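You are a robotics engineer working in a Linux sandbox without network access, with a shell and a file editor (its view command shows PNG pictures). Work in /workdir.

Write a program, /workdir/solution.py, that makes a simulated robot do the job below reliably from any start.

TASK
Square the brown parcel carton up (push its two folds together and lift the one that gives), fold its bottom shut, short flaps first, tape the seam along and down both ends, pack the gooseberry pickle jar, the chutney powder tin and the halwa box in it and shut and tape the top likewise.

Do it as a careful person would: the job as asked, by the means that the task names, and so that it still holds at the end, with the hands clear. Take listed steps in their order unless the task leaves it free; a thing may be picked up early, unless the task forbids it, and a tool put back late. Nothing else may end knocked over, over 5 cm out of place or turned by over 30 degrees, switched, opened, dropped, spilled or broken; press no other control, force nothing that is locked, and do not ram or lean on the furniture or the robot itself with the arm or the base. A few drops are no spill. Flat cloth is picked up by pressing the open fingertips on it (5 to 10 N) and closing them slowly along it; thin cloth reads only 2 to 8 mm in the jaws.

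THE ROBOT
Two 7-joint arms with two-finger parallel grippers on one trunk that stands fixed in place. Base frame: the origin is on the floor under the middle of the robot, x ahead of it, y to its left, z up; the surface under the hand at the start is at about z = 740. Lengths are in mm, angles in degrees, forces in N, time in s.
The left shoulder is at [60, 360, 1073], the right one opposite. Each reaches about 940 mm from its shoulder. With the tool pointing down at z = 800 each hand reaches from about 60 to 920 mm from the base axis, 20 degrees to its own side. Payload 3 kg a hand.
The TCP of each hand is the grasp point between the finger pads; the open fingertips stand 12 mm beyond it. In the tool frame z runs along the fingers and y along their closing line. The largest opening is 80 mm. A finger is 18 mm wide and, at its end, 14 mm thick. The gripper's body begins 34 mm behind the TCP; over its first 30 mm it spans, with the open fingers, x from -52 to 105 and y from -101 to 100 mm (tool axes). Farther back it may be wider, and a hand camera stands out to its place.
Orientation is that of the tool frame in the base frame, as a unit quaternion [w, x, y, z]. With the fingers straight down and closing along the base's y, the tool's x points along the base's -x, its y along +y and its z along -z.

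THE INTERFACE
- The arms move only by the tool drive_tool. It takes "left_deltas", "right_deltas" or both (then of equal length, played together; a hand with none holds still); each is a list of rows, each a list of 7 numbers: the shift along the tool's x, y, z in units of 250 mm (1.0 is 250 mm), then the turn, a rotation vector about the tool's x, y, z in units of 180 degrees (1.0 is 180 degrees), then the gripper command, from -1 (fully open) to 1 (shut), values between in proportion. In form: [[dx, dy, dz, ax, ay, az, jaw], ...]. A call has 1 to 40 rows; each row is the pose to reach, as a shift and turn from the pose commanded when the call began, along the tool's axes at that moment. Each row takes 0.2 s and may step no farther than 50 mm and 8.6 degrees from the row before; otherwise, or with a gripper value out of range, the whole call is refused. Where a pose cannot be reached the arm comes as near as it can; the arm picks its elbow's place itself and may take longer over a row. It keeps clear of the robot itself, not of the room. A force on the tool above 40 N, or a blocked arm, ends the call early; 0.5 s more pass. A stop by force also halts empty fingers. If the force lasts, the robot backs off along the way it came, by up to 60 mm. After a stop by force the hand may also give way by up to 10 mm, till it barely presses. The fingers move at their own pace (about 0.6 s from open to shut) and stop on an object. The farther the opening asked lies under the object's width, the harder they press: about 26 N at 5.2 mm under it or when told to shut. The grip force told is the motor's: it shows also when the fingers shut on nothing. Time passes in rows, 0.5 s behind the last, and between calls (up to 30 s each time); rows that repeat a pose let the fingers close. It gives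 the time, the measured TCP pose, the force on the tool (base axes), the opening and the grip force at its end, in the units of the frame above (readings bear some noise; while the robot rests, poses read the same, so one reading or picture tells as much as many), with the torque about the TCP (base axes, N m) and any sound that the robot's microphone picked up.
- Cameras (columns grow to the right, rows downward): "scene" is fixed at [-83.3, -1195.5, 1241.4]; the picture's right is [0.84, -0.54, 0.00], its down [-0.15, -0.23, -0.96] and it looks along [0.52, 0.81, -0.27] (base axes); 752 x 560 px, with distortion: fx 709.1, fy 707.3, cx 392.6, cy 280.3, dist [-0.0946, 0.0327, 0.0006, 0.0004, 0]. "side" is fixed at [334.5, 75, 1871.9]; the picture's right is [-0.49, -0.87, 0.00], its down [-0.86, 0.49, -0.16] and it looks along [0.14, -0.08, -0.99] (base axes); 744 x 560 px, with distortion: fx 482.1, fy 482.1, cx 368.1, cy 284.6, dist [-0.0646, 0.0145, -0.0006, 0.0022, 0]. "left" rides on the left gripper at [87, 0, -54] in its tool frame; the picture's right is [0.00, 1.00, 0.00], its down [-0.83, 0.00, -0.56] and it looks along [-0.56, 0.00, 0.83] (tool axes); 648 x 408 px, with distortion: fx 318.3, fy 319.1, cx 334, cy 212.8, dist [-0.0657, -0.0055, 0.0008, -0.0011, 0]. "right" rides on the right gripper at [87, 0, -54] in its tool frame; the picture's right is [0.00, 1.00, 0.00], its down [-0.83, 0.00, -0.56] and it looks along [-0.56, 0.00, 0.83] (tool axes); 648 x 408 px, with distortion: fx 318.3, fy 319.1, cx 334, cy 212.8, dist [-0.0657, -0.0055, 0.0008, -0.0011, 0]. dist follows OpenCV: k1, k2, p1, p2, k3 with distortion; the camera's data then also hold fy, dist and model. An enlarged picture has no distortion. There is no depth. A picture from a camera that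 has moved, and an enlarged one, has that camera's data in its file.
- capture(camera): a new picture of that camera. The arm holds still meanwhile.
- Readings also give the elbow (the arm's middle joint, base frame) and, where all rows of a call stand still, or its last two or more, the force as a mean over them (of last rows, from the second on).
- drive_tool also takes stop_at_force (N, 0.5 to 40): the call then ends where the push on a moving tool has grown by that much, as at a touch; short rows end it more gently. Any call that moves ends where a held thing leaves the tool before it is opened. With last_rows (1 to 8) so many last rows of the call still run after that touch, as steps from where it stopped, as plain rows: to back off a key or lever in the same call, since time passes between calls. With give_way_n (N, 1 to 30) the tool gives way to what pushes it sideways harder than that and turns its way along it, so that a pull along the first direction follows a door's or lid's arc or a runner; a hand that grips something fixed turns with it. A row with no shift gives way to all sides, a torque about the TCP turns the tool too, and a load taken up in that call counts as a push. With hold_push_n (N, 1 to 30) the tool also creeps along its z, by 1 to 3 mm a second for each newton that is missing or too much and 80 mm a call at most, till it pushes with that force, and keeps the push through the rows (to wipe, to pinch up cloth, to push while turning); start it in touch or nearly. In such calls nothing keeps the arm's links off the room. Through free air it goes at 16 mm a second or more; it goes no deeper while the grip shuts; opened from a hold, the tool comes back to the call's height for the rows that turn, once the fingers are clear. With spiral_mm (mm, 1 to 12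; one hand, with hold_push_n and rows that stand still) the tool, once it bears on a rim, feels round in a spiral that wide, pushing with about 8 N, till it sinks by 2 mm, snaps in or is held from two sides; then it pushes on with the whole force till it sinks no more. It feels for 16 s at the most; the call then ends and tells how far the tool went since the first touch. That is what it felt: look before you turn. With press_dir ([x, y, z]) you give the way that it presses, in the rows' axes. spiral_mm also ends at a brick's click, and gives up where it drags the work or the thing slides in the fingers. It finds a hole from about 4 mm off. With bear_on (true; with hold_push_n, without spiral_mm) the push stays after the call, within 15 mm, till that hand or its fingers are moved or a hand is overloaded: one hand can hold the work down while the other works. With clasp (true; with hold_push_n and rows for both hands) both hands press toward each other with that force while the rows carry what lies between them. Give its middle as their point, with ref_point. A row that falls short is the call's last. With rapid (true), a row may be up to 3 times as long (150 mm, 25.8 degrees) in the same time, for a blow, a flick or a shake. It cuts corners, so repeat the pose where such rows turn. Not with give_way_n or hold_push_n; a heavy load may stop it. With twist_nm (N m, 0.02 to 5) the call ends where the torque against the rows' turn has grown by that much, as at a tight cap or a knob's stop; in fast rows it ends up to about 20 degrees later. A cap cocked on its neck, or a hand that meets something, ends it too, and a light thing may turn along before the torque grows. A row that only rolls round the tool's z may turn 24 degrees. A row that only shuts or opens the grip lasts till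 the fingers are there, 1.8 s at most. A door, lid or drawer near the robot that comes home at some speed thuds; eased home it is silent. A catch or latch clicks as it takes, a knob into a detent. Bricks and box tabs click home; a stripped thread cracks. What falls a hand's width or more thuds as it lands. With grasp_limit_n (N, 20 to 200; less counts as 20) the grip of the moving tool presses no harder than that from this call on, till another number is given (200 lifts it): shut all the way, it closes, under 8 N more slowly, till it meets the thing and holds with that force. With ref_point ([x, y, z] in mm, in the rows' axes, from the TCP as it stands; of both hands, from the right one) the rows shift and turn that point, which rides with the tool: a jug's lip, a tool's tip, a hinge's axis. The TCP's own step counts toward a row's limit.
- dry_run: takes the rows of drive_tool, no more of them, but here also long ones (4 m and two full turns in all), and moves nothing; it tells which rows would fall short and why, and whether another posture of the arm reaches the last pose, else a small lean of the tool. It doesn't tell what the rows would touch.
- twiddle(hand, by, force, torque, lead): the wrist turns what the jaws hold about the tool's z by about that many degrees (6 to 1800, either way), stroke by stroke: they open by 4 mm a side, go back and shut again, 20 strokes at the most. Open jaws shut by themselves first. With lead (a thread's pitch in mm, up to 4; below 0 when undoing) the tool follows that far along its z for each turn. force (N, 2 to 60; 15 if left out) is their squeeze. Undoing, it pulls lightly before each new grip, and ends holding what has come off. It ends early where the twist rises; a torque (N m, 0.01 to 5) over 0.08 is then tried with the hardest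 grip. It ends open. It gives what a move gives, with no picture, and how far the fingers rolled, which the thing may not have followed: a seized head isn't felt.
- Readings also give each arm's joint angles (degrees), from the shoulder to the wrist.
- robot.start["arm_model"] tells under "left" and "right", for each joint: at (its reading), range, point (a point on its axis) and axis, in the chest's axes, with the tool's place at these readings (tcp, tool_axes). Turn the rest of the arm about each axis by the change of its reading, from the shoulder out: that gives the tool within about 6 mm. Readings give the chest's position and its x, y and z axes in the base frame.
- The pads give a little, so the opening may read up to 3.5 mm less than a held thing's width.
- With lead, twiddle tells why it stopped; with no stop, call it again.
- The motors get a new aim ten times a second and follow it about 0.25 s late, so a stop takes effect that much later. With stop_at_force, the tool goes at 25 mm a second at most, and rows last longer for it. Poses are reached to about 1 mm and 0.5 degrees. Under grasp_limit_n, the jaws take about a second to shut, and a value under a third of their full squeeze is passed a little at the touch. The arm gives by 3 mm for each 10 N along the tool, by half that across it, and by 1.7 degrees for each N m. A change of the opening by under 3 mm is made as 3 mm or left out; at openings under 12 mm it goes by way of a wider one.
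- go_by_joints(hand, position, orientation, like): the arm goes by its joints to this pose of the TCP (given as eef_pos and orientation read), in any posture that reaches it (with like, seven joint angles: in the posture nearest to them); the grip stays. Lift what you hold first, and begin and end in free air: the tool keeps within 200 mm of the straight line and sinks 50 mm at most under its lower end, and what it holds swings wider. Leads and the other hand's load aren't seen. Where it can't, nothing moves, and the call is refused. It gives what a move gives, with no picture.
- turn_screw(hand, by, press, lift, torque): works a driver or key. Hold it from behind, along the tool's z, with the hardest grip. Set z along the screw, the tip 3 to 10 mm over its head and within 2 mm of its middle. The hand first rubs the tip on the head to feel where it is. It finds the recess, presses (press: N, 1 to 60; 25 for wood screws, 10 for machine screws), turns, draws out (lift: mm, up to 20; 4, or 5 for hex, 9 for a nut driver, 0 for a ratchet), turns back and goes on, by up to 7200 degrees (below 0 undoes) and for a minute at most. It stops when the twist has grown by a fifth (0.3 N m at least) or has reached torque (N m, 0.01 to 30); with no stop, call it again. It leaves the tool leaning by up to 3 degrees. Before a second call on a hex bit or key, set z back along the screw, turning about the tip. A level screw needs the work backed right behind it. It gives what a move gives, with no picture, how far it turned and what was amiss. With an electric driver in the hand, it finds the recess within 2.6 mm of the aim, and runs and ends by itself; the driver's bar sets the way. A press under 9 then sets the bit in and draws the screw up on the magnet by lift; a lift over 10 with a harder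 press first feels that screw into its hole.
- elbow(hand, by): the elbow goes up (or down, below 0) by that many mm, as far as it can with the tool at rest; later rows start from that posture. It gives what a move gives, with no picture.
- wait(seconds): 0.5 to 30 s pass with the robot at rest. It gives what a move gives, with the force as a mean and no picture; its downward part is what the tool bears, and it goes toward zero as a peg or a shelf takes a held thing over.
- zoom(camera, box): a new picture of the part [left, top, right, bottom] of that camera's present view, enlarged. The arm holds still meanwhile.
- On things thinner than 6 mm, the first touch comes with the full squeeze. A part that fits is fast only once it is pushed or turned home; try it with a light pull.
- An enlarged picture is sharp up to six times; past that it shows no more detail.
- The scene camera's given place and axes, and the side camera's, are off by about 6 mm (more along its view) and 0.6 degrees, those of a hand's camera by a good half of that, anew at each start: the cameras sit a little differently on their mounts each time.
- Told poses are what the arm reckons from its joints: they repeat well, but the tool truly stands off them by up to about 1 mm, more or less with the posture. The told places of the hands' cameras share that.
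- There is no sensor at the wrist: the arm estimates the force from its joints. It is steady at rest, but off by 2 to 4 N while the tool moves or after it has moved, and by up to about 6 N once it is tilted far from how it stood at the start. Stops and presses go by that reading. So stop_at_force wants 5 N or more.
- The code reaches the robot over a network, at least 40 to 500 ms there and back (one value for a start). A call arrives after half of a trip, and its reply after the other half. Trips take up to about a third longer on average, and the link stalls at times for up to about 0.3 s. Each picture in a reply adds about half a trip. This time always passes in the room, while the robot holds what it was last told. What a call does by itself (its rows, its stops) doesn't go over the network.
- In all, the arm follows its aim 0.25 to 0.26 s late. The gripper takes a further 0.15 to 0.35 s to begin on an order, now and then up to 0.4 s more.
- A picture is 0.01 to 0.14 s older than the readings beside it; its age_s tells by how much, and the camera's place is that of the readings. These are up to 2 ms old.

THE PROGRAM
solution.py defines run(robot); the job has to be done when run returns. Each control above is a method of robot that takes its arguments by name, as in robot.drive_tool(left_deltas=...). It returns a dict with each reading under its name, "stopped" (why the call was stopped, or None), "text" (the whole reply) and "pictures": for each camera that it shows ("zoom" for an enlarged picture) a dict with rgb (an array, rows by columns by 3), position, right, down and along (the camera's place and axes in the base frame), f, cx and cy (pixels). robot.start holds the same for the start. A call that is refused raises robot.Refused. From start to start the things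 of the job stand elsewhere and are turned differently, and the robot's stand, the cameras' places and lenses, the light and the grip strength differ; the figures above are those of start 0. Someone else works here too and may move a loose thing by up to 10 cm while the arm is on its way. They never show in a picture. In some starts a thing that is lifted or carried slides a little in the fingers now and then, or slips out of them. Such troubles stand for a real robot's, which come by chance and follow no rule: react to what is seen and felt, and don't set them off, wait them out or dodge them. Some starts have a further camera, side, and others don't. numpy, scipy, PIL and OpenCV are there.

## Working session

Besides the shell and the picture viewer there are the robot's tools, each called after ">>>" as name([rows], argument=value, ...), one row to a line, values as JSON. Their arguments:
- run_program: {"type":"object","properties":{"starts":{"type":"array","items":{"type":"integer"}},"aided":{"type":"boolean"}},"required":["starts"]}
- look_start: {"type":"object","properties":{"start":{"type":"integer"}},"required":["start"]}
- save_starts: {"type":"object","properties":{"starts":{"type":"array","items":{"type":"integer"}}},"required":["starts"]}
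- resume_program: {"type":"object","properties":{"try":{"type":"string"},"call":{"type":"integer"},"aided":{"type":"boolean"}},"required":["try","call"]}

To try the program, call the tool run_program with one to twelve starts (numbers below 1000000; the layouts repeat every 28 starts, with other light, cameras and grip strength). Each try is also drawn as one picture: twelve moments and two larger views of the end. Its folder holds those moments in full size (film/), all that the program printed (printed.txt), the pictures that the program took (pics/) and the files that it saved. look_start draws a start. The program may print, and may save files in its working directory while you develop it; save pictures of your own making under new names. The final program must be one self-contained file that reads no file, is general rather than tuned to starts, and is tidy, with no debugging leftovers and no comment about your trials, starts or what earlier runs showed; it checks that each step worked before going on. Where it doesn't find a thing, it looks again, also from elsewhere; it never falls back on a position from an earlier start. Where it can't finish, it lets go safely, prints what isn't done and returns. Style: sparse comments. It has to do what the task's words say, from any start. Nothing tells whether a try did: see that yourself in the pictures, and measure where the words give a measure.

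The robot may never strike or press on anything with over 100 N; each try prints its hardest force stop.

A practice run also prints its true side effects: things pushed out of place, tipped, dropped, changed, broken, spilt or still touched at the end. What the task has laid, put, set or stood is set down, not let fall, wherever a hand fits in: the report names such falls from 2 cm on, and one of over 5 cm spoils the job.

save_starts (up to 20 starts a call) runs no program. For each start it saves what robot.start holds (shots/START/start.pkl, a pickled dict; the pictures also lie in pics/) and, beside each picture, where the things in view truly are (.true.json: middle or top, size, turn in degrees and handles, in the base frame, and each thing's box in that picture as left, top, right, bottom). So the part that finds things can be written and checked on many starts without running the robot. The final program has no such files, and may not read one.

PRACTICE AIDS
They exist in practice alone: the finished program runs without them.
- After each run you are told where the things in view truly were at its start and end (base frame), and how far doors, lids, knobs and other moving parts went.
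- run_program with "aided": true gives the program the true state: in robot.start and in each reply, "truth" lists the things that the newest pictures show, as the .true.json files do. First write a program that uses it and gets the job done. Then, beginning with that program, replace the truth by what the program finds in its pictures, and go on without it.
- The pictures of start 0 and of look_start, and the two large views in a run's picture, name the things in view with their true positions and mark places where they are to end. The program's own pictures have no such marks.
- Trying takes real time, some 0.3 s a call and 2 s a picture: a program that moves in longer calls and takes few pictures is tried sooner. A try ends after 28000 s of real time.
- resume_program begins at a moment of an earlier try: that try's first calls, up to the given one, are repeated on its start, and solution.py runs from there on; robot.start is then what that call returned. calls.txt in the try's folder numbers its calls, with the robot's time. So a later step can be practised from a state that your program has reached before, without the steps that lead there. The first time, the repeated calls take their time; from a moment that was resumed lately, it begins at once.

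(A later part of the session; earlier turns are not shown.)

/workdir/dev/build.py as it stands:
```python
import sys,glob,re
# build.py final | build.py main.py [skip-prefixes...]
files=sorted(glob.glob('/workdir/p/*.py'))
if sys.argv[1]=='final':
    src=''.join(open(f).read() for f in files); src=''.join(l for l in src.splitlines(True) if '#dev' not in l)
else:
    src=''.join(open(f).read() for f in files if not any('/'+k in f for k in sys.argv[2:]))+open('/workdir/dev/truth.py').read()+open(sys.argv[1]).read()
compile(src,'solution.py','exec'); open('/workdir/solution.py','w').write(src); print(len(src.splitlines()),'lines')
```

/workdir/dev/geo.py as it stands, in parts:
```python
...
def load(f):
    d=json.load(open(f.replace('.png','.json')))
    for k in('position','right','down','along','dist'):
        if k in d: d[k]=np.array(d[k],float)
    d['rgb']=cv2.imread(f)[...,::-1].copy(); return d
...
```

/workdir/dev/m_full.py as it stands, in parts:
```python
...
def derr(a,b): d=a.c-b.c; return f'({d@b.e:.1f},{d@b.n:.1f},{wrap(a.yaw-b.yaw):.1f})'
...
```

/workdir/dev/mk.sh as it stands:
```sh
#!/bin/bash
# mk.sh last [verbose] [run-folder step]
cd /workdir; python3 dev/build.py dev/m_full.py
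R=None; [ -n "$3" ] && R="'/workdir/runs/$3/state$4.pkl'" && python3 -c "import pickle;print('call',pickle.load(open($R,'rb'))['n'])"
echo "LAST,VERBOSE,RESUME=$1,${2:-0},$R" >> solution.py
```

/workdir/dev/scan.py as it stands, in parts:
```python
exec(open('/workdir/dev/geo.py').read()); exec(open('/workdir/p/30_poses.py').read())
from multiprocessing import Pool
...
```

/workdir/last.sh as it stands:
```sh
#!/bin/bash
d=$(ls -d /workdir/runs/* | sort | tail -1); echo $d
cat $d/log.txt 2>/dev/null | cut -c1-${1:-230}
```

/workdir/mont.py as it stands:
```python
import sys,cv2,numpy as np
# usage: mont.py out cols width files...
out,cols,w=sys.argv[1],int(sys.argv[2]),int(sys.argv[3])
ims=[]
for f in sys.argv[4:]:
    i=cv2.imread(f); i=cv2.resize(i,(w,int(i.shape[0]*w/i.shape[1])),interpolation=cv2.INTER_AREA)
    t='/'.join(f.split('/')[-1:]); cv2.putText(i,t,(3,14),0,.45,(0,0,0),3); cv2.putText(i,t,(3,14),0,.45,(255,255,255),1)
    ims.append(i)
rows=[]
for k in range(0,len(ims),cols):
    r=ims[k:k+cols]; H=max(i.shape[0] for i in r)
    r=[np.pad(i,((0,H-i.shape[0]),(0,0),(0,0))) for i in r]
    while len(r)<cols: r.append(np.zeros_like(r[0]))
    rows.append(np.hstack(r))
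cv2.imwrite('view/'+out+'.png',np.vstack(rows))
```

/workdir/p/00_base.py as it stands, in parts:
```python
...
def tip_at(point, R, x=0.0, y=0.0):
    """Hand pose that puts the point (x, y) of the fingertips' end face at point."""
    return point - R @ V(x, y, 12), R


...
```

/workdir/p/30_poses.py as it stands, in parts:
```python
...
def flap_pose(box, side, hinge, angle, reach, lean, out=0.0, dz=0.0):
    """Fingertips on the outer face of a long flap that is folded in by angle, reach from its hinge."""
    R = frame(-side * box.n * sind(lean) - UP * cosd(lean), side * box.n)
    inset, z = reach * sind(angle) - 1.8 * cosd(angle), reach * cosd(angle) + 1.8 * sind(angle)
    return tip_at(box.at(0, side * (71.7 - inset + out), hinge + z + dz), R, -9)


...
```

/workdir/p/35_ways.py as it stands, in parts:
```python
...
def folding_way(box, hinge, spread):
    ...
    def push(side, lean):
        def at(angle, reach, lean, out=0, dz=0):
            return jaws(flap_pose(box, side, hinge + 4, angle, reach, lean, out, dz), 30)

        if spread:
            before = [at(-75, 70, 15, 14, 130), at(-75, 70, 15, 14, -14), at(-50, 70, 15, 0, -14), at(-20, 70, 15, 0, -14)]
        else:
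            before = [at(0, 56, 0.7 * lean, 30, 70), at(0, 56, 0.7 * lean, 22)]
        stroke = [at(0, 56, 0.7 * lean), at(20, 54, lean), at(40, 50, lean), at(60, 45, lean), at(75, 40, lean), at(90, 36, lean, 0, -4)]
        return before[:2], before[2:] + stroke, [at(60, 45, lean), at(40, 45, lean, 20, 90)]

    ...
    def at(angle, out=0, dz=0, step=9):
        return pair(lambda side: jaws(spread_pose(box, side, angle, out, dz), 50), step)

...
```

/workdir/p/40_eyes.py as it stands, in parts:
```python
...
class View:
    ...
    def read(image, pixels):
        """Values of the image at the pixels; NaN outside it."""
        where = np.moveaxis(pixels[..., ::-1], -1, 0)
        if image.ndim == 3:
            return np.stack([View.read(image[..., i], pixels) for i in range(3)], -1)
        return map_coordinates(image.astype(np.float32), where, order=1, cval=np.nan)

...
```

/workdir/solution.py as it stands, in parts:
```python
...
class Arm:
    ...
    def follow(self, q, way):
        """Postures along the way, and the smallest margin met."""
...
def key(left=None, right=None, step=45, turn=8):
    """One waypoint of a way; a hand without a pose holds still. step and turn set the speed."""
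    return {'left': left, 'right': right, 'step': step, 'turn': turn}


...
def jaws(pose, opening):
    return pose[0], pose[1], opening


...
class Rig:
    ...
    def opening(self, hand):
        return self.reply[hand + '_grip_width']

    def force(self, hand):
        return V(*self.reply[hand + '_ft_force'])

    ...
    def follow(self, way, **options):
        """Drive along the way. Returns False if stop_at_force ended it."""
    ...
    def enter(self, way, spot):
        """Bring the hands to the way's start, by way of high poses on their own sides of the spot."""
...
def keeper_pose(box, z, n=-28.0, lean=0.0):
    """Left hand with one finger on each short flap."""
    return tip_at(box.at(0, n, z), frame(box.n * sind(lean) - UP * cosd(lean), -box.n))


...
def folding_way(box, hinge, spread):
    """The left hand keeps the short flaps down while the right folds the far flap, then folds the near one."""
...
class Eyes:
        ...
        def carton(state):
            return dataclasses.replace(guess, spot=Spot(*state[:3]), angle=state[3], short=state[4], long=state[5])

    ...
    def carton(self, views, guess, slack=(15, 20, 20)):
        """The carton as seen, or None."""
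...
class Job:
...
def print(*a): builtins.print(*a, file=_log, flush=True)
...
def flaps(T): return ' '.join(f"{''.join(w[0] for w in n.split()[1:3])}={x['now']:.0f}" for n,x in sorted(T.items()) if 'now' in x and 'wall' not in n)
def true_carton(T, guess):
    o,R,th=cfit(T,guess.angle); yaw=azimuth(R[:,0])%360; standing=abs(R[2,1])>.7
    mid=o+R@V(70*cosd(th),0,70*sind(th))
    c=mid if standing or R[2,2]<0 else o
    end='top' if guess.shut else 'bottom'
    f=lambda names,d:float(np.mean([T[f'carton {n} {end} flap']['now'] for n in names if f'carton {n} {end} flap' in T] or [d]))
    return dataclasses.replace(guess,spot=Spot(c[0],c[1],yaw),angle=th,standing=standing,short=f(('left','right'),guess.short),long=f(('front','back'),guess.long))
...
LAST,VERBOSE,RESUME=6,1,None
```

```bash
cd /workdir; ls runs/060_start21/film; cat fl.py | cut -c1-220; python3 mont.py a 2 700 $(ls runs/060_start21/film/* | tail -2)
```

```text
00_0s.png
01_12s.png
02_37s.png
03_45s.png
04_56s.png
05_71s.png
06_88s.png
07_99s.png
08_119s.png
09_127s.png
10_144s.png
11_160s.png
def ufit(T):
    o,R,th=cfit(T); e=unit(R[:,0]*V(1,1,0)); n=unit(R[:,2]*V(1,1,0))
    c=o+70*(e*cosd(th)+n*sind(th)); return V(c[0],c[1],740),e,n,th
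def reach(b,h,way,up=120):
    hi=(way[0][0]+UP*up,way[0][1]); m,q=plan(b,h,[hi]+way); joints(b,h,*hi,q)
def crease_short(b,c,e,zh,deep=-7,p=37,cam=1):
    def P(g,s,z):
        inw=-g*e; R=frame(inw*cosd(p)-UP*sind(p),UP*cam)
        return c+g*e*(101.7-s)+UP*(zh+z)-R@V(-9*cam,0,12),R
    G={'left':-1,'right':1}
    for h,g in G.items(): reach(b,h,[P(g,-45,35),P(g,17,deep)],90)
    def mv(*W,**kw): b.go(**{h:[(*P(g,*w),0) for w in W] for h,g in G.items()},**kw)
    mv((-45,35)); print(qs(b))
    for W in(((-15,35),(0,32)),((17,22),),((17,5),),((17,deep),),((17,10),),((17,30),(-10,45),(-45,60))):
        mv(*W,step=6); T=state(b,W[-1]); print(ufit(T))
        if b.last['stopped']: return
    b.go(**{h:[(b.cmd[h][0]+UP*80+g*e*120,)] for h,g in G.items()}); return T
def press_short(b,c,e,n,zh,h='right',off=25):
    R=frame(-UP,n); P=lambda s,z:(c+n*off+e*s+UP*(zh+z+12),R)
    reach(b,h,[P(0,85),P(0,-30)],30)
    b.go(**{h:[(*P(0,85),80)]})
    for W in(((0,0),),((0,-12),),((0,-20),),((0,45),)):
        b.go(**{h:[P(*w) for w in W]},step=10); T=state(b,W[-1],('side','right'))
        if b.last['stopped']: return
def pusher(c,n,g,p,cam,zh=172):
    R=frame(g*n*cosd(p)-UP*sind(p),UP*cam)
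    Q=lambda s,z:(c+g*n*(s-71.7)+UP*(zh+z)-R@V(0,0,12),R)
    f=V(sind(p),cosd(p))
    edge=[V(70*sind(a)-1.75*cosd(a),70*cosd(a)+1.75*sind(a))+(9-u)*f for a,u in zip((-3,5,13,21,29),(3,6.5,9.5,12,14))]
    return Q,[edge[0]-V(25,-1)]+edge,f*9
def fold_long(b,h,c,n,g,p,cam,zh=172):
    Q,E,f=pusher(c,n,g,p,cam,zh); W=[E[:2],E[2:4],E[4:],[V(36,35)+f],[V(32,15)+f],[V(28,-4)+f]]
    reach(b,h,[Q(-80,110),Q(*E[1]),Q(*W[-1][-1])],90)
    b.go(**{h:[(*Q(-80,110),30)]}); print(qs(b))
    for w in W:
        b.go(**{h:[Q(*x) for x in w]},step=8); state(b,w[-1])
        if b.last['stopped']: return
    return Q,f
```

View /workdir/view/a.png

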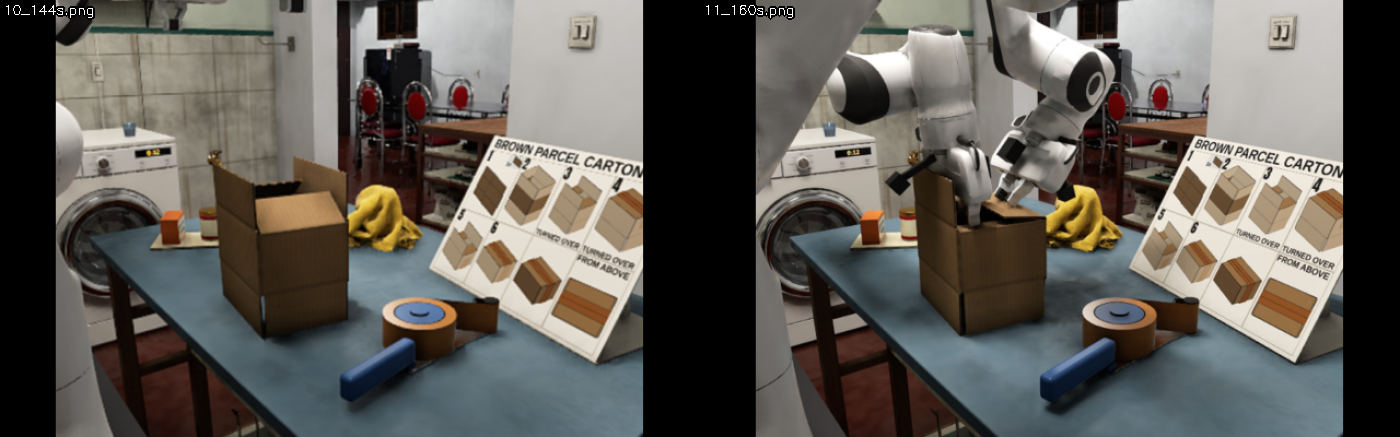

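```bash
cd /workdir; cat fp.py | cut -c1-240; tail -3 runs/060_start21/calls.txt | cut -c1-300; grep -l "keeper\|keep" runs/*/solution.py 2>/dev/null | tail -5; ls runs/060_start21; python3 -c "
import cv2
i=cv2.imread('runs/060_start21/film/11_160s.png'); print(i.shape); h,w=i.shape[:2]; cv2.imwrite('view/a.png',cv2.resize(i[int(h*.15):int(h*.8),int(w*.25):int(w*.7)],None,fx=2.2,fy=2.2,interpolation=cv2.INTER_CUBIC))"
```

```text
GG=(('left',-1),('right',1))
def tip_pose(c,e,g,be,lift=0,i=0,p=12,r0=-50):
    n=np.cross(UP,e); Q=rot(e,-be); u=rot(e,-r0)@UP; R=frame(-g*e*cosd(p)-u*sind(p),u)
    m=c+UP*(87*cosd(be)+73.3*sind(be)+lift)
    return m+Q@(g*e*(103.5-i)-n*38+UP*58-R@V(9,0,12)),Q@R
50 152.6 s go_by_joints
51 154.6 s drive_tool
52 160.4 s drive_tool
runs/059_start11/solution.py
runs/059_start17/solution.py
runs/059_start6/solution.py
runs/059_start9/solution.py
runs/060_start21/solution.py
calls.txt
film
film.png
log.txt
pics
printed.txt
shots2.pkl
solution.py
state0.pkl
state1.pkl
state2.pkl
state3.pkl
state4.pkl
state5.pkl
state6.pkl
(400, 640, 3)
```

View /workdir/view/a.png

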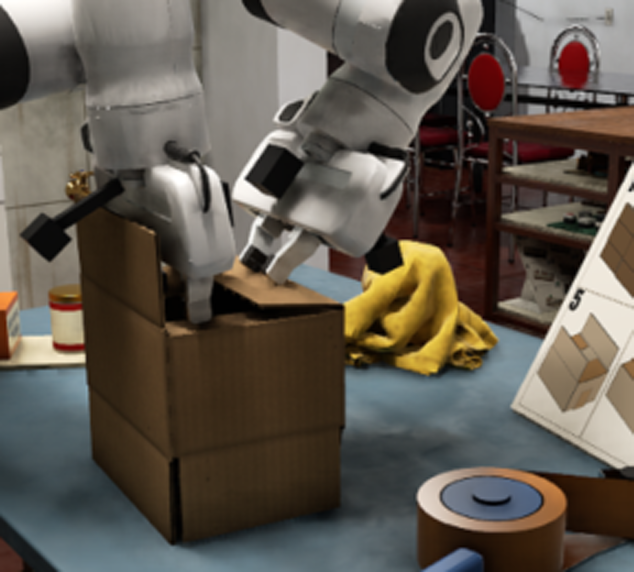

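```bash
cd /workdir; python3 - <<'EOF'
p='p/30_poses.py'; s=open(p).read()
s=s.replace("return tip_at(box.at(0, side * (71.7 - inset + out), hinge + z + dz), R, -9)","return tip_at(box.at(0, side * (71.7 - inset + out), hinge + z + dz), R, -9 if angle < 90 - lean else 9)")
open(p,'w').write(s)
p='p/35_ways.py'; s=open(p).read()
s=s.replace("at(60, 45, lean), at(75, 40, lean), at(90, 36, lean, 0, -4)]","at(60, 32, lean), at(75, 29, lean), at(90, 27, lean, 0, -3)]")
s=s.replace("[at(60, 45, lean), at(40, 45, lean, 20, 90)]","[at(60, 32, lean), at(40, 45, lean, 20, 90)]")
open(p,'w').write(s)
EOF
dev/mk.sh 9 1 060_start21 6
```

```text
1428 lines
call 48
```

>>> resume_program(try="060_start21", call=48, aided=true)

```text
start 21: the program ran to its end; ended at 162 s after 4 calls; force stops 1, the hardest at 40 N; side effects: parcel front bottom is still touched; picture: runs/061_start21/film.png
truly, at the start (base frame, mm): brown parcel carton middle [490.0, -10.0, 742.0], turned -90.0 degrees; gooseberry pickle jar middle [606.0, 249.0, 782.0], turned 59.0 degrees; brown parcel carton inside top [445.0, -10.0, 813.0], turned -90.0 degrees; chutney powder tin middle [529.0, 295.0, 783.0], turned 59.0 degrees; halwa box middle [452.0, 341.0, 778.0], turned 59.0 degrees; brown parcel carton back wall middle [490.0, -150.0, 751.0], turned to 178.0 degrees (shut 90.0, open 0.0); brown parcel carton left wall middle [490.0, 20.0, 748.0], turned to 2.0 degrees (shut 90.0, open 0.0); brown parcel carton back bottom flap middle [404.0, -150.0, 751.0], turned to 0.0 degrees (shut 90.0, open 0.0); brown parcel carton right wall middle [490.0, -180.0, 744.0], turned to 2.0 degrees (shut 90.0, open 0.0); brown parcel carton front bottom flap middle [404.0, -10.0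, 742.0], turned to 0.0 degrees (shut 90.0, open 0.0); brown parcel carton back top flap middle [576.0, -150.0, 751.0], turned to 0.0 degrees (shut 90.0, open 0.0); brown parcel carton left bottom flap middle [408.0, 20.0, 748.0], turned to 0.0 degrees (shut 90.0, open 0.0); brown parcel carton front top flap middle [576.0, -10.0, 742.0], turned to 0.0 degrees (shut 90.0, open 0.0); brown parcel carton right bottom flap middle [408.0, -180.0, 744.0], turned to -0.0 degrees (shut 90.0, open 0.0); brown parcel carton left top flap middle [572.0, 20.0, 748.0], turned to 0.0 degrees (shut 90.0, open 0.0); food board middle [529.0, 295.0, 744.0], turned 59.0 degrees
truly, at the end (base frame, mm): brown parcel carton middle [357.0, -94.0, 861.0], turned -98.0 degrees; gooseberry pickle jar middle [606.0, 249.0, 782.0], turned 59.0 degrees; brown parcel carton inside top [428.0, -104.0, 906.0], turned -98.0 degrees; chutney powder tin middle [529.0, 295.0, 783.0], turned 59.0 degrees; halwa box middle [452.0, 341.0, 778.0], turned 59.0 degrees; brown parcel carton back bottom flap middle [495.0, -118.0, 948.0], turned to 5.7 degrees (shut 90.0, open 0.0); brown parcel carton front bottom flap middle [358.0, -94.0, 948.0], turned to 0.8 degrees (shut 90.0, open 0.0); brown parcel carton back wall middle [499.0, -119.0, 861.0], turned to 92.0 degrees (shut 90.0, open 0.0); brown parcel carton right bottom flap middle [420.0, -173.0, 914.0], turned to 80.4 degrees (shut 90.0, open 0.0); brown parcel carton left bottom flap middle [437.0, -35.0, 928.0], turned to 55.5 degrees (shut 90.0, open 0.0); brown parcel carton right wall middle [414.0, -207.0, 861.0], turned to 88.0 degrees (shut 90.0, open 0.0); brown parcel carton back top flap middle [499.0, -119.0, 775.0], turned to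 0.4 degrees (shut 90.0, open 0.0); brown parcel carton left wall middle [443.0, -6.0, 861.0], turned to 88.0 degrees (shut 90.0, open 0.0); brown parcel carton right top flap middle [414.0, -207.0, 779.0], turned to -0.0 degrees (shut 90.0, open 0.0); brown parcel carton left top flap middle [443.0, -5.0, 779.0], turned to -0.2 degrees (shut 90.0, open 0.0); brown parcel carton front top flap middle [358.0, -94.0, 775.0], turned to 0.6 degrees (shut 90.0, open 0.0)
truly, parts that move: brown parcel carton back wall turns from 90 (shut) to 0 (open) degrees: 178 at the start, 86.3 to 178 on the way, 92 at the end; brown parcel carton left wall turns from 90 (shut) to 0 (open) degrees: 2 at the start, 2 to 93.7 on the way, 88 at the end; brown parcel carton back bottom flap turns from 90 (shut) to 0 (open) degrees: 0 at the start, -2.8 to 5.7 on the way, 5.7 at the end; brown parcel carton right wall turns from 90 (shut) to 0 (open) degrees: 2 at the start, 2 to 93.7 on the way, 88 at the end; brown parcel carton front bottom flap turns from 90 (shut) to 0 (open) degrees: 0 at the start, -2.7 to 0.8 on the way, 0.8 at the end; brown parcel carton back top flap turns from 90 (shut) to 0 (open) degrees: 0 at the start, 0 to 1.4 on the way, 0.4 at the end; brown parcel carton left bottom flap turns from 90 (shut) to 0 (open) degrees: 0 at the start, 0 to 111.5 on the way, 55.5 at the end; brown parcel carton front top flap turns from 90 (shut) to 0 (open) degrees: 0 at the start, 0 to 1.4 on the way, 0.6 at the end
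```

```bash
cd /workdir; ./last.sh
```

```text
/workdir/runs/061_start21
== 6 fold the long bottom flaps #48 t0 real0
   #49 t150 go_by left 0 L[ 0.6 -0.8  0. ] 0 R[-1.   1.8 -0.6] 0  
   #50 t152 go_by right 0 L[-0.3 -0.4 -1.1] 0 R[ 1.2  1.  -1. ] 0  
   #51 t154 drive  6 L[ 0.6 -0.4 -0.9] 79 R[ 1.   1.  -0.4] 30  
   #52 t162 drive  40 L[-0.1  1.4  5.4] 30 R[-1.4  0.1 -1. ] 30  stopped in row 35 (left hand): the force on the tool passed its limit at 40 N (the readings are from after the stop); the commanded pose is now the measured one
 do
    self.rig.follow(way[1:])
    ~~~~~~~~~~~~~~~^^^^^^^^^
  File "solution.py", line 339, in follow
    return all(self.drive({h: own[i:i + 40] for h, own in rows.items()}, options) for i in range(0, total, 40))
  File "solution.py", line 339, in <genexpr>
    return all(self.drive({h: own[i:i + 40] for h, own in rows.items()}, options) for i in range(0, total, 40))
               ~~~~~~~~~~^^^^^^^^^^^^^^^^^^^^^^^^^^^^^^^^^^^^^^^^^^^^^^^^^^^^^^^^
  File "solution.py", line 357, in drive
    raise Blocked(why)
<run_path>.Blocked: stopped in row 35 (left hand): the force on the tool passed its limit at 40 N (the readings are from after the stop); the commanded pose is now the measured one

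== end #52 t162 real21
```

```bash
cd /workdir; ls runs/061_start21/film runs/061_start21/pics; python3 -c "
import cv2,glob,numpy as np
F=sorted(glob.glob('runs/061_start21/film/*'))[-3:]; o=[]
for f in F:
    i=cv2.imread(f); h,w=i.shape[:2]; o.append(cv2.resize(i[int(h*.1):int(h*.8),int(w*.2):int(w*.65)],None,fx=1.6,fy=1.6,interpolation=cv2.INTER_CUBIC))
cv2.imwrite('view/a.png',np.hstack(o))"; grep -l "press_short\|keep" runs/0[2-5]*/solution.py | tail -5
```

```text
runs/061_start21/film:
00_0s.png
01_12s.png
02_37s.png
03_51s.png
04_62s.png
05_79s.png
06_88s.png
07_99s.png
08_119s.png
09_134s.png
10_152s.png
11_162s.png

runs/061_start21/pics:
067_right.json
067_right.png
runs/057_start21/solution.py
runs/059_start11/solution.py
runs/059_start17/solution.py
runs/059_start6/solution.py
runs/059_start9/solution.py
```

View /workdir/view/a.png

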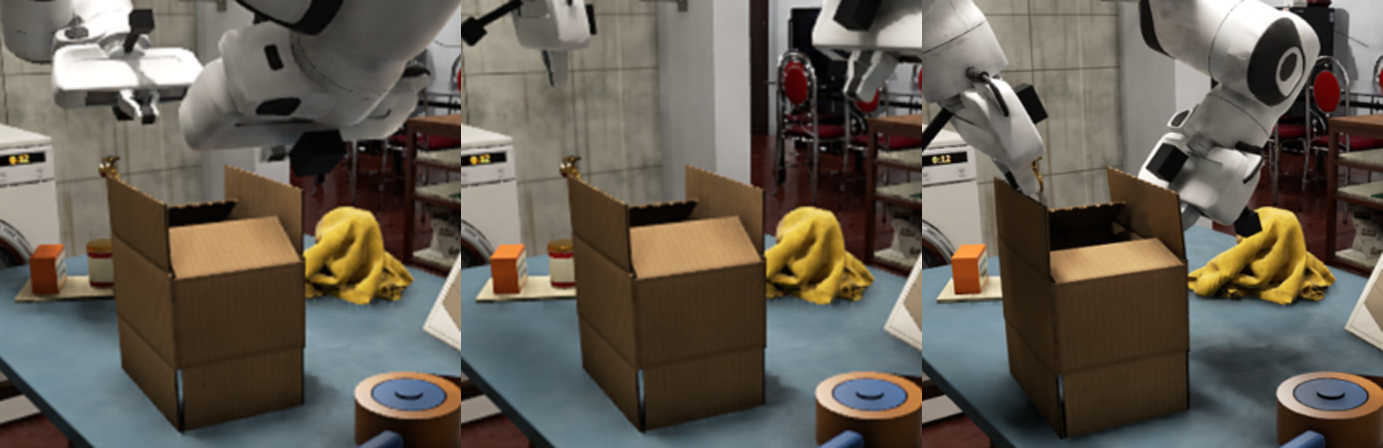

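```bash
cd /workdir; cat >> dev/m_full.py <<'EOF'
def peek(job,tag='',cams=('side',)):
    px=job.rig.robot; px.fresh={}
    for c in cams: px.capture(camera=c)
    try: t=true_carton(px.fresh,job.carton); o=f'{derr(t.spot,job.carton.spot)} th{t.angle:.0f} {flaps(px.fresh)}'
    except Exception: o='?'
    print(f'  #{px.n} {tag} {o} L{job.rig.force("left")} {job.rig.opening("left"):.0f} R{job.rig.force("right")} {job.rig.opening("right"):.0f}')
EOF
cat > dev/mk.sh <<'EOF'
#!/bin/bash
# mk.sh last [verbose] [run-folder step] [experiment]
cd /workdir; python3 dev/build.py dev/m_full.py
R=None; [ -n "$3" ] && R="'/workdir/runs/$3/state$4.pkl'" && python3 -c "import pickle;print('call',pickle.load(open($R,'rb'))['n'])"
echo "LAST,VERBOSE,RESUME=$1,${2:-0},$R" >> solution.py
[ -n "$5" ] && cat $5 >> solution.py; python3 -c "compile(open('solution.py').read(),'s','exec')"
EOF
cat > dev/x.py <<'EOF'
def fl(self):
    box,hinge,rig=self.carton.spot,self.carton.hinge,self.rig
    way=folding_way(box,hinge,False); rig.enter(way,box)
    K=lambda z,w=80,lean=6,step=6:key(jaws(keeper_pose(box,hinge+z,-28,lean),w),step=step)
    rig.follow([K(48,step=45)]); peek(self,'48')
    for z in (40,35,30,22,10,-4):
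        rig.follow([K(z)]); peek(self,z)
    rig.follow([K(60,step=20)]); peek(self,'up')
    self.carton=true_carton(rig.robot.fresh,self.carton); box=self.carton.spot
    rig.follow([K(48,step=45)])
    for z,w in ((38,80),(32,75),(24,71),(10,68),(-4,68)):
        rig.follow([K(z,w)]); peek(self,(z,w))
    rig.follow([K(60,step=20)]); peek(self,'up')
Job.fold_long=fl
EOF
dev/mk.sh 6 0 060_start21 6 dev/x.py
```

```text
1434 lines
call 48
```

>>> resume_program(try="060_start21", call=48, aided=true)

```text
start 21: the program ran to its end; ended at 172 s after 32 calls; force stops 0; side effects: none; picture: runs/062_start21/film.png
truly, at the start (base frame, mm): brown parcel carton middle [490.0, -10.0, 742.0], turned -90.0 degrees; gooseberry pickle jar middle [606.0, 249.0, 782.0], turned 59.0 degrees; brown parcel carton inside top [445.0, -10.0, 813.0], turned -90.0 degrees; chutney powder tin middle [529.0, 295.0, 783.0], turned 59.0 degrees; halwa box middle [452.0, 341.0, 778.0], turned 59.0 degrees; brown parcel carton back wall middle [490.0, -150.0, 751.0], turned to 178.0 degrees (shut 90.0, open 0.0); brown parcel carton left wall middle [490.0, 20.0, 748.0], turned to 2.0 degrees (shut 90.0, open 0.0); brown parcel carton back bottom flap middle [404.0, -150.0, 751.0], turned to 0.0 degrees (shut 90.0, open 0.0); brown parcel carton right wall middle [490.0, -180.0, 744.0], turned to 2.0 degrees (shut 90.0, open 0.0); brown parcel carton front bottom flap middle [404.0, -10.0, 742.0], turned to 0.0 degrees (shut 90.0, open 0.0); brown parcel carton back top flap middle [576.0, -150.0, 751.0], turned to 0.0 degrees (shut 90.0, open 0.0); brown parcel carton left bottom flap middle [408.0, 20.0, 748.0], turned to 0.0 degrees (shut 90.0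, open 0.0); brown parcel carton front top flap middle [576.0, -10.0, 742.0], turned to 0.0 degrees (shut 90.0, open 0.0); brown parcel carton right bottom flap middle [408.0, -180.0, 744.0], turned to -0.0 degrees (shut 90.0, open 0.0); brown parcel carton left top flap middle [572.0, 20.0, 748.0], turned to 0.0 degrees (shut 90.0, open 0.0); food board middle [529.0, 295.0, 744.0], turned 59.0 degrees
truly, at the end (base frame, mm): brown parcel carton middle [398.0, -83.0, 861.0], turned -100.0 degrees; gooseberry pickle jar middle [606.0, 249.0, 782.0], turned 59.0 degrees; brown parcel carton inside top [468.0, -95.0, 906.0], turned -100.0 degrees; chutney powder tin middle [529.0, 295.0, 783.0], turned 59.0 degrees; halwa box middle [452.0, 341.0, 778.0], turned 59.0 degrees; brown parcel carton front bottom flap middle [397.0, -83.0, 948.0], turned to -1.5 degrees (shut 90.0, open 0.0); brown parcel carton right bottom flap middle [457.0, -172.0, 928.0], turned to 55.9 degrees (shut 90.0, open 0.0); brown parcel carton left bottom flap middle [478.0, -28.0, 928.0], turned to 55.6 degrees (shut 90.0, open 0.0); brown parcel carton back bottom flap middle [538.0, -117.0, 948.0], turned to -1.3 degrees (shut 90.0, open 0.0); brown parcel carton right wall middle [450.0, -200.0, 861.0], turned to 85.9 degrees (shut 90.0, open 0.0); brown parcel carton back wall middle [537.0, -117.0, 861.0], turned to 94.1 degrees (shut 90.0, open 0.0); brown parcel carton left wall middle [485.0, 0.0, 861.0], turned to 85.9 degrees (shut 90.0, open 0.0); brown parcel carton front top flap middle [398.0, -83.0, 775.0], turned to 1.2 degrees (shut 90.0, open 0.0); brown parcel carton right top flap middle [450.0, -200.0, 779.0], turned to -0.0 degrees (shut 90.0, open 0.0); brown parcel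 carton back top flap middle [536.0, -117.0, 775.0], turned to 1.2 degrees (shut 90.0, open 0.0); brown parcel carton left top flap middle [485.0, 0.0, 779.0], turned to -0.2 degrees (shut 90.0, open 0.0)
truly, parts that move: brown parcel carton back wall turns from 90 (shut) to 0 (open) degrees: 178 at the start, 92.8 to 178 on the way, 94.1 at the end; brown parcel carton left wall turns from 90 (shut) to 0 (open) degrees: 2 at the start, 2 to 87.2 on the way, 85.9 at the end; brown parcel carton back bottom flap turns from 90 (shut) to 0 (open) degrees: 0 at the start, -1.3 to 0 on the way, -1.3 at the end; brown parcel carton right wall turns from 90 (shut) to 0 (open) degrees: 2 at the start, 2 to 87.2 on the way, 85.9 at the end; brown parcel carton front bottom flap turns from 90 (shut) to 0 (open) degrees: 0 at the start, -1.6 to 0 on the way, -1.5 at the end; brown parcel carton back top flap turns from 90 (shut) to 0 (open) degrees: 0 at the start, 0 to 1.5 on the way, 1.2 at the end; brown parcel carton left bottom flap turns from 90 (shut) to 0 (open) degrees: 0 at the start, 0 to 94.7 on the way, 55.6 at the end; brown parcel carton front top flap turns from 90 (shut) to 0 (open) degrees: 0 at the start, 0 to 1.2 on the way, 1.2 at the end
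```

```bash
cd /workdir; ./last.sh
```

```text
/workdir/runs/062_start21
== 6 fold the long bottom flaps #48 t0 real0
   #49 t149 go_by left 0 L[ 0.2 -0.9 -0.8] 0 R[-1.2  1.7 -1.9] 0  
   #50 t152 go_by right 0 L[ 0.8 -1.1 -0.9] 0 R[ 0.2  0.9 -1. ] 0  
  #53 48 (1.0,-1.3,0.1) th86 bb=-1 bt=1 fb=-1 ft=1 lb=56 lt=-0 rb=60 rt=-0 L[ 1.6  0.6 -1.3] 79 R[-0.1  2.2  0.6] 30
  #55 40 (-0.5,-1.3,-0.2) th86 bb=-1 bt=1 fb=-1 ft=1 lb=58 lt=-0 rb=60 rt=-0 L[ 1.  -0.5  1.7] 79 R[0.1 2.  0.6] 30
  #57 35 (-1.7,-1.8,-0.6) th86 bb=-1 bt=1 fb=-1 ft=1 lb=61 lt=-0 rb=60 rt=-0 L[ 2.5 -1.   3. ] 79 R[-0.1  2.   0.8] 30
  #59 30 (-4.5,-1.6,-0.9) th86 bb=-1 bt=1 fb=-1 ft=1 lb=66 lt=-0 rb=63 rt=-0 L[1.1 0.  4.1] 79 R[0.2 1.8 0.5] 30
  #61 22 (-8.5,-2.3,-1.3) th87 bb=-1 bt=1 fb=-1 ft=1 lb=74 lt=-0 rb=69 rt=-0 L[ 2.  -0.9  2.8] 79 R[-0.1  1.9  0.6] 30
  #63 10 (-9.4,-2.3,-1.1) th87 bb=-1 bt=1 fb=-1 ft=1 lb=83 lt=-0 rb=80 rt=-0 L[-1.9 -0.7  4.9] 79 R[0.  1.7 0.8] 30
  #65 -4 (-9.6,-1.9,-1.0) th87 bb=-1 bt=1 fb=-1 ft=1 lb=95 lt=-0 rb=96 rt=-0 L[0.6 1.  6.5] 79 R[0.2 1.8 1. ] 30
  #67 up (-10.1,-2.4,-1.0) th86 bb=-1 bt=1 fb=-1 ft=1 lb=56 lt=-0 rb=57 rt=-0 L[ 0.  -0.2 -2.6] 79 R[0.  2.2 0.3] 30
  #70 (38, 80) (-1.4,0.0,-0.4) th86 bb=-1 bt=1 fb=-1 ft=1 lb=59 lt=-0 rb=58 rt=-0 L[-0.2  0.1  2.7] 79 R[-0.2  1.9  0.7] 30
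  #72 (32, 75) (-4.9,0.1,-1.0) th86 bb=-1 bt=1 fb=-2 ft=1 lb=65 lt=-0 rb=63 rt=-0 L[1.4 0.3 1.6] 76 R[-0.5  2.1  0.4] 30
  #74 (24, 71) (-6.7,-0.2,-0.9) th87 bb=-1 bt=1 fb=-2 ft=1 lb=71 lt=-0 rb=68 rt=-0 L[-0.3  0.3  7.4] 70 R[-0.4  2.   0.5] 30
  #76 (10, 68) (-9.3,-0.6,-1.1) th87 bb=-1 bt=1 fb=-2 ft=1 lb=83 lt=-0 rb=82 rt=-0 L[1.2 1.2 3.1] 67 R[-0.2  2.1  0.4] 30
  #78 (-4, 68) (-9.4,-0.5,-1.0) th87 bb=-1 bt=2 fb=-2 ft=1 lb=94 lt=-0 rb=96 rt=-0 L[-0.8  0.   4.5] 67 R[0.3 2.1 0.4] 30
  #80 up (-9.8,-1.3,-0.8) th86 bb=-1 bt=1 fb=-2 ft=1 lb=56 lt=-0 rb=56 rt=-0 L[ 0.2 -0.4  0.3] 80 R[0.2 1.6 0.2] 30
== end #80 t172 real48
```

```bash
cd /workdir; for r in 057; do awk '/def run/,0' runs/${r}_start21/solution.py | cut -c1-260; cat runs/${r}_start21/log.txt | cut -c1-200 | head -40; done; grep -n "^def " runs/057_start21/solution.py | tail -12
```

```text
def run(robot):
    b=Bot(robot); T=alltr(b); c,e,n,th=ufit(T); n=np.cross(UP,e); print(c,e,n,th); zh=99
    b.go(left=[(b.cmd['left'][0]+UP*120,),(b.cmd['left'][0]+UP*150+V(-60,200,0),)])
    R=frame(-UP*cosd(8)-n*sind(8),n); H=lambda s,z:(c+n*26+e*s+UP*(zh+z)-R@V(0,0,12),R)
    reach(b,'right',[H(0,85),H(0,-30)],100)
    b.go(right=[(*H(0,85),80)]); b.go(right=[H(0,30)],step=15); state(b,'30'); b.go(right=[H(0,-12)],step=15); state(b,'hold'); print(qs(b))
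    def PP(g,be,r,lam,dn=0,dz=0):
        R=frame(-UP*cosd(lam)-g*n*sind(lam),g*n)
        s=r*sind(be)-1.8*cosd(be); z=r*cosd(be)+1.8*sind(be)
        return c+g*n*(71.7-s+dn)+UP*(103+z+dz)-R@V(-9,0,12),R
    def fold(h,g,lam,first):
        W=[[PP(g,-58,70,15,12,-14)],[PP(g,-40,70,15,0,-14),PP(g,-20,70,15,0,-14)],[PP(g,0,56,lam*.7)],[PP(g,20,54,lam),PP(g,40,50,lam)],[PP(g,60,45,lam),PP(g,75,40,lam)],[PP(g,90,36,lam,0,-4)]]
        if first: reach(b,h,[W[0][0],W[2][0],W[-1][0]],130)
        b.go(**{h:[(*PP(g,-58,70,15,12,70),30)]}); print(qs(b))
        for w in W:
            b.go(**{h:w},step=8); state(b,h)
            if b.last['stopped']: return
        print(qs(b)); return 1
    if not fold('left',-1,40,1): return
    b.go(right=[H(0,40),(H(0,130)[0]+n*30,)]); state(b,'right up')
    if not fold('right',1,20,0): return
    b.go(right=[PP(1,60,45,20),PP(1,40,45,20,20,80)],left=[PP(-1,60,45,40),PP(-1,40,45,40,20,80)],step=15); state(b,'rest')
    b.last=b.r.wait(seconds=10); state(b,'rest')
[ 486.5 -102.9  740. ] [-0.1 -1.  -0. ] [ 1.  -0.1  0. ] 88.7
plan right 46 [ -28.    2.   56.  122.    4.   64. -146.] [ -14.   30.   40.  128.  -24.   38. -129.]
joints right [-24.6, 1.5, 52.6, 121.6, 3.7, 64.0, -146.2] None 0.5368893679356331
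30 FL [2.3 2.6 0.9] FR [ 1.2 -0.5  3.5] [559.0, -109.0, 792.0] -97.0 90 bb=90 bt=-59 bw=91 fb=90 ft=-58 lb=90 lt=68 lw=89 rb=90 rt=66 rw=89 
hold FL [2.5 1.7 1.1] FR [-0.2  1.1  7.7] [559.0, -109.0, 792.0] -97.0 90 bb=90 bt=-59 bw=91 fb=90 ft=-60 lb=90 lt=103 lw=89 rb=90 rt=104 rw=89 
qL[-85. -29.  53. 128.  57. 114.  41.] qR[ -14.   26.   41.  128.  -20.   40. -131.]
plan left 27 [-28. -54.  83. 132.  53.  56.  17.] [-51. -72. 115. 124.  85.  20.   4.]
joints left [-36.9, -43.7, 76.2, 117.9, 49.4, 84.6, -5.8] stopped (left hand): the force on the tool passed its limit at 62 N (the readings are from after the stop); the commanded pose is now the meas
SHORT t: 506.9
left_eef_pos: [329.8, -82.9, 1082.8]
left_orientation: [-0.048, 0.244, 0.968, -0.044]
left_ft_force: [-1.5, 0.8, 2.2]
left_torque: [-0.13, 0.04, 0.04]
left_grip_width: 30.0
left_grasp_force: 0.1
left_joint angles: [-36.3, -44.5, 76.0, 118.9, 49.9, 83.3, -5.5]
left_elbow: [-60.1, 173.0, 1311.9]
left hand out of reach, approached as far as the arm can: row 1 (row 1: the arm would meet the o
qL[-36. -44.  76. 119.  50.  83.  -6.] qR[ -14.   26.   41.  128.  -20.   39. -131.]
SHORT t: 507.7
left_eef_pos: [329.8, -82.9, 1082.8]
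left_orientation: [-0.048, 0.244, 0.968, -0.044]
left_ft_force: [-1.6, 0.7, 2.2]
left_torque: [-0.11, 0.04, 0.04]
left_grip_width: 30.0
left_grasp_force: 0.0
left_joint angles: [-36.3, -44.5, 76.0, 118.9, 49.9, 83.3, -5.5]
left_elbow: [-60.1, 173.0, 1311.9]
left hand out of reach, approached as far as the arm can: row 1 (row 1: the arm would meet the o
left FL [-1.6  0.7  2.2] FR [0.  0.8 4.4] [560.0, -110.0, 792.0] -97.0 90 bb=90 bt=-59 bw=91 fb=90 ft=-58 lb=90 lt=102 lw=89 rb=90 rt=103 rw=89 short left
244:def pusher(c,n,g,p,cam,zh=172):
250:def fold_long(b,h,c,n,g,p,cam,zh=172):
258:def toolM(al,cam=1):
260:def gunpose(roller,t,psi,M):
263:def gstate(b,tag,cam='right'):
271:def sounds(b): return [l for l in b.last['text'].split('\n') if not l.startswith(('left_','right_','t:','chest','truth')) and len(l)<200]
272:def fetch_gun(b):
280:def st(b,e,tag):
284:def tip_pose(c,e,g,be,lift=0,i=0,p=12,r0=-50):
289:def spread_pose(c,n,g,be,dn=0,dz=0,zh=103):
293:def spread(b,c,e,n,top=118):
303:def run(robot):
```

```bash
cd /workdir; cat > dev/x.py <<'EOF'
def fl(self):
    box,hinge,rig=self.carton.spot,self.carton.hinge,self.rig
    way=folding_way(box,hinge,False); rig.enter(way,box)
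    for i,k in enumerate(way[1:]):
        rig.follow([k]); peek(self,i+1)
Job.fold_long=fl
EOF
dev/mk.sh 6 0 060_start21 6 dev/x.py
```

```text
1434 lines
call 48
```

>>> resume_program(try="060_start21", call=48, aided=true)

```text
start 21: the program ran to its end; ended at 181 s after 45 calls; force stops 0; side effects: none; picture: runs/063_start21/film.png
truly, at the start (base frame, mm): brown parcel carton middle [490.0, -10.0, 742.0], turned -90.0 degrees; gooseberry pickle jar middle [606.0, 249.0, 782.0], turned 59.0 degrees; brown parcel carton inside top [445.0, -10.0, 813.0], turned -90.0 degrees; chutney powder tin middle [529.0, 295.0, 783.0], turned 59.0 degrees; halwa box middle [452.0, 341.0, 778.0], turned 59.0 degrees; brown parcel carton back wall middle [490.0, -150.0, 751.0], turned to 178.0 degrees (shut 90.0, open 0.0); brown parcel carton left wall middle [490.0, 20.0, 748.0], turned to 2.0 degrees (shut 90.0, open 0.0); brown parcel carton back bottom flap middle [404.0, -150.0, 751.0], turned to 0.0 degrees (shut 90.0, open 0.0); brown parcel carton right wall middle [490.0, -180.0, 744.0], turned to 2.0 degrees (shut 90.0, open 0.0); brown parcel carton front bottom flap middle [404.0, -10.0, 742.0], turned to 0.0 degrees (shut 90.0, open 0.0); brown parcel carton back top flap middle [576.0, -150.0, 751.0], turned to 0.0 degrees (shut 90.0, open 0.0); brown parcel carton left bottom flap middle [408.0, 20.0, 748.0], turned to 0.0 degrees (shut 90.0, open 0.0); brown parcel carton front top flap middle [576.0, -10.0, 742.0], turned to 0.0 degrees (shut 90.0, open 0.0); brown parcel carton right bottom flap middle [408.0, -180.0, 744.0], turned to -0.0 degrees (shut 90.0, open 0.0); brown parcel carton left top flap middle [572.0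, 20.0, 748.0], turned to 0.0 degrees (shut 90.0, open 0.0); food board middle [529.0, 295.0, 744.0], turned 59.0 degrees
truly, at the end (base frame, mm): brown parcel carton middle [402.0, -97.0, 861.0], turned -98.0 degrees; gooseberry pickle jar middle [606.0, 249.0, 782.0], turned 59.0 degrees; brown parcel carton inside top [473.0, -107.0, 906.0], turned -98.0 degrees; chutney powder tin middle [529.0, 295.0, 783.0], turned 59.0 degrees; halwa box middle [452.0, 341.0, 778.0], turned 59.0 degrees; brown parcel carton front bottom flap middle [426.0, -100.0, 938.0], turned to 42.8 degrees (shut 90.0, open 0.0); brown parcel carton back bottom flap middle [515.0, -119.0, 934.0], turned to 52.2 degrees (shut 90.0, open 0.0); brown parcel carton right bottom flap middle [464.0, -176.0, 909.0], turned to 88.7 degrees (shut 90.0, open 0.0); brown parcel carton left bottom flap middle [480.0, -44.0, 909.0], turned to 88.4 degrees (shut 90.0, open 0.0); brown parcel carton back wall middle [543.0, -123.0, 861.0], turned to 92.7 degrees (shut 90.0, open 0.0); brown parcel carton right wall middle [458.0, -211.0, 861.0], turned to 87.3 degrees (shut 90.0, open 0.0); brown parcel carton left wall middle [487.0, -9.0, 861.0], turned to 87.3 degrees (shut 90.0, open 0.0); brown parcel carton back top flap middle [542.0, -123.0, 775.0], turned to 1.7 degrees (shut 90.0, open 0.0); brown parcel carton front top flap middle [402.0, -97.0, 775.0], turned to 1.3 degrees (shut 90.0, open 0.0); brown parcel carton right top flap middle [458.0, -211.0, 779.0], turned to 0.0 degrees (shut 90.0, open 0.0); brown parcel carton left top flap middle [487.0, -9.0, 779.0], turned to -0.2 degrees (shut 90.0, open 0.0)
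truly, parts that move: brown parcel carton back wall turns from 90 (shut) to 0 (open) degrees: 178 at the start, 92.7 to 178 on the way, 92.7 at the end; brown parcel carton left wall turns from 90 (shut) to 0 (open) degrees: 2 at the start, 2 to 87.3 on the way, 87.3 at the end; brown parcel carton back bottom flap turns from 90 (shut) to 0 (open) degrees: 0 at the start, -0.9 to 90.7 on the way, 52.2 at the end; brown parcel carton right wall turns from 90 (shut) to 0 (open) degrees: 2 at the start, 2 to 87.3 on the way, 87.3 at the end; brown parcel carton front bottom flap turns from 90 (shut) to 0 (open) degrees: 0 at the start, -1.4 to 87.4 on the way, 42.8 at the end; brown parcel carton back top flap turns from 90 (shut) to 0 (open) degrees: 0 at the start, 0 to 7.5 on the way, 1.7 at the end; brown parcel carton left bottom flap turns from 90 (shut) to 0 (open) degrees: 0 at the start, 0 to 98.5 on the way, 88.4 at the end; brown parcel carton front top flap turns from 90 (shut) to 0 (open) degrees: 0 at the start, 0 to 3.6 on the way, 1.3 at the end
```

```bash
cd /workdir; ./last.sh
```

```text
/workdir/runs/063_start21
== 6 fold the long bottom flaps #48 t0 real0
   #49 t149 go_by left 0 L[ 0.1 -1.3 -0.9] 0 R[-1.6  1.8 -1.2] 0  
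   #50 t152 go_by right 0 L[ 0.1 -0.2 -2.3] 0 R[ 0.6  0.7 -1.3] 0  
  #53 1 (1.0,-1.3,0.1) th86 bb=-1 bt=1 fb=-1 ft=1 lb=56 lt=-0 rb=60 rt=-0 L[ 2.1  1.8 -0.6] 79 R[ 0.8  2.4 -0.3] 30
  #55 2 (-9.4,-2.9,-1.0) th87 bb=-1 bt=1 fb=-1 ft=1 lb=98 lt=-0 rb=102 rt=0 L[ 2.5 -0.2  7.7] 80 R[ 0.4  2.4 -0.4] 30
  #57 3 (-9.8,-2.9,-1.2) th87 bb=-1 bt=1 fb=-1 ft=2 lb=98 lt=-0 rb=103 rt=0 L[ 3.7 -0.3  5.5] 80 R[0.6 0.7 0. ] 30
  #59 4 (-9.8,-2.9,-1.2) th87 bb=-1 bt=1 fb=-1 ft=2 lb=98 lt=-0 rb=102 rt=0 L[2.8 0.5 6. ] 80 R[ 0.1  1.3 -1.9] 30
  #61 5 (-9.7,-4.5,-1.2) th87 bb=12 bt=1 fb=-1 ft=2 lb=98 lt=-0 rb=104 rt=0 L[-4.6  3.5  6.3] 79 R[ 6.  -0.9  0.1] 30
  #63 6 (-10.0,-6.2,-0.9) th87 bb=31 bt=1 fb=-1 ft=4 lb=98 lt=-0 rb=104 rt=0 L[-3.4  2.   5.6] 79 R[ 5.  -0.6  6.2] 30
  #65 7 (-10.0,-5.2,-1.0) th87 bb=50 bt=2 fb=-1 ft=3 lb=98 lt=-0 rb=104 rt=0 L[-1.3  1.3  4.2] 79 R[ 3.1 -0.1  9.7] 30
  #67 8 (-10.2,-3.7,-0.9) th87 bb=66 bt=3 fb=-1 ft=2 lb=98 lt=-0 rb=103 rt=0 L[ 1.7 -0.8  5.1] 79 R[-3.1 -0.5 13.7] 30
  #69 9 (-9.9,-2.4,-0.7) th87 bb=91 bt=4 fb=-1 ft=1 lb=98 lt=-0 rb=103 rt=0 L[ 3.2 -0.2  4. ] 79 R[-4.7 -0.7 11.3] 30
  #71 10 (-9.7,-0.9,-1.0) th87 bb=90 bt=5 fb=-1 ft=1 lb=90 lt=-0 rb=90 rt=0 L[ 1.2  0.5 -2.7] 79 R[-1.1  0.2  8.6] 30
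  #73 11 (-9.7,-0.7,-0.9) th87 bb=90 bt=5 fb=-1 ft=1 lb=90 lt=-0 rb=90 rt=0 L[ 1.4 -1.9 -0.2] 79 R[-0.9 -0.1  7.7] 30
  #75 12 (-9.7,-1.1,-0.9) th87 bb=90 bt=5 fb=-1 ft=1 lb=90 lt=-0 rb=90 rt=0 L[-0.4 -0.3  0.6] 30 R[-0.5  1.1  8.6] 30
  #77 13 (-9.7,-0.7,-0.9) th87 bb=90 bt=5 fb=-1 ft=1 lb=90 lt=-0 rb=90 rt=0 L[-0.4  1.9  0.6] 30 R[-0.2  1.8  8.3] 30
  #79 14 (-9.7,-0.7,-0.9) th87 bb=90 bt=5 fb=0 ft=1 lb=90 lt=-0 rb=90 rt=0 L[-1.6  1.1 -0.6] 30 R[0.1 1.7 8.6] 30
  #81 15 (-9.9,1.2,-0.9) th87 bb=90 bt=5 fb=15 ft=1 lb=90 lt=-0 rb=90 rt=0 L[-7.7  0.7  0.7] 30 R[5.4 2.2 6.3] 30
  #83 16 (-9.8,2.7,-0.8) th87 bb=90 bt=8 fb=35 ft=1 lb=90 lt=-0 rb=90 rt=0 L[-5.2  0.2  3.7] 30 R[4.1 1.9 5.2] 30
  #85 17 (-10.0,1.8,-0.9) th87 bb=90 bt=7 fb=54 ft=1 lb=90 lt=-0 rb=90 rt=0 L[-2.6 -1.2  7.6] 30 R[2.4 2.2 6.3] 30
  #87 18 (-9.9,0.4,-0.8) th87 bb=90 bt=6 fb=67 ft=2 lb=90 lt=-0 rb=90 rt=0 L[ 1.2  0.  12.7] 30 R[-0.8  1.7  7.6] 30
  #89 19 (-9.7,-1.0,-1.0) th87 bb=90 bt=5 fb=87 ft=3 lb=90 lt=-0 rb=90 rt=0 L[ 5.7 -4.2  9.1] 30 R[-3.9  1.1  8.7] 30
  #91 20 (-10.4,1.0,-0.6) th87 bb=62 bt=2 fb=58 ft=2 lb=89 lt=-0 rb=89 rt=0 L[-0.8 -1.4  1. ] 30 R[ 3.6  1.1 -0.5] 30
  #93 21 (-10.7,2.9,0.0) th87 bb=52 bt=2 fb=43 ft=1 lb=88 lt=-0 rb=89 rt=0 L[ 0.6 -0.4 -0.7] 30 R[-1.  -0.1 -2.8] 30
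== end #93 t181 real74
```

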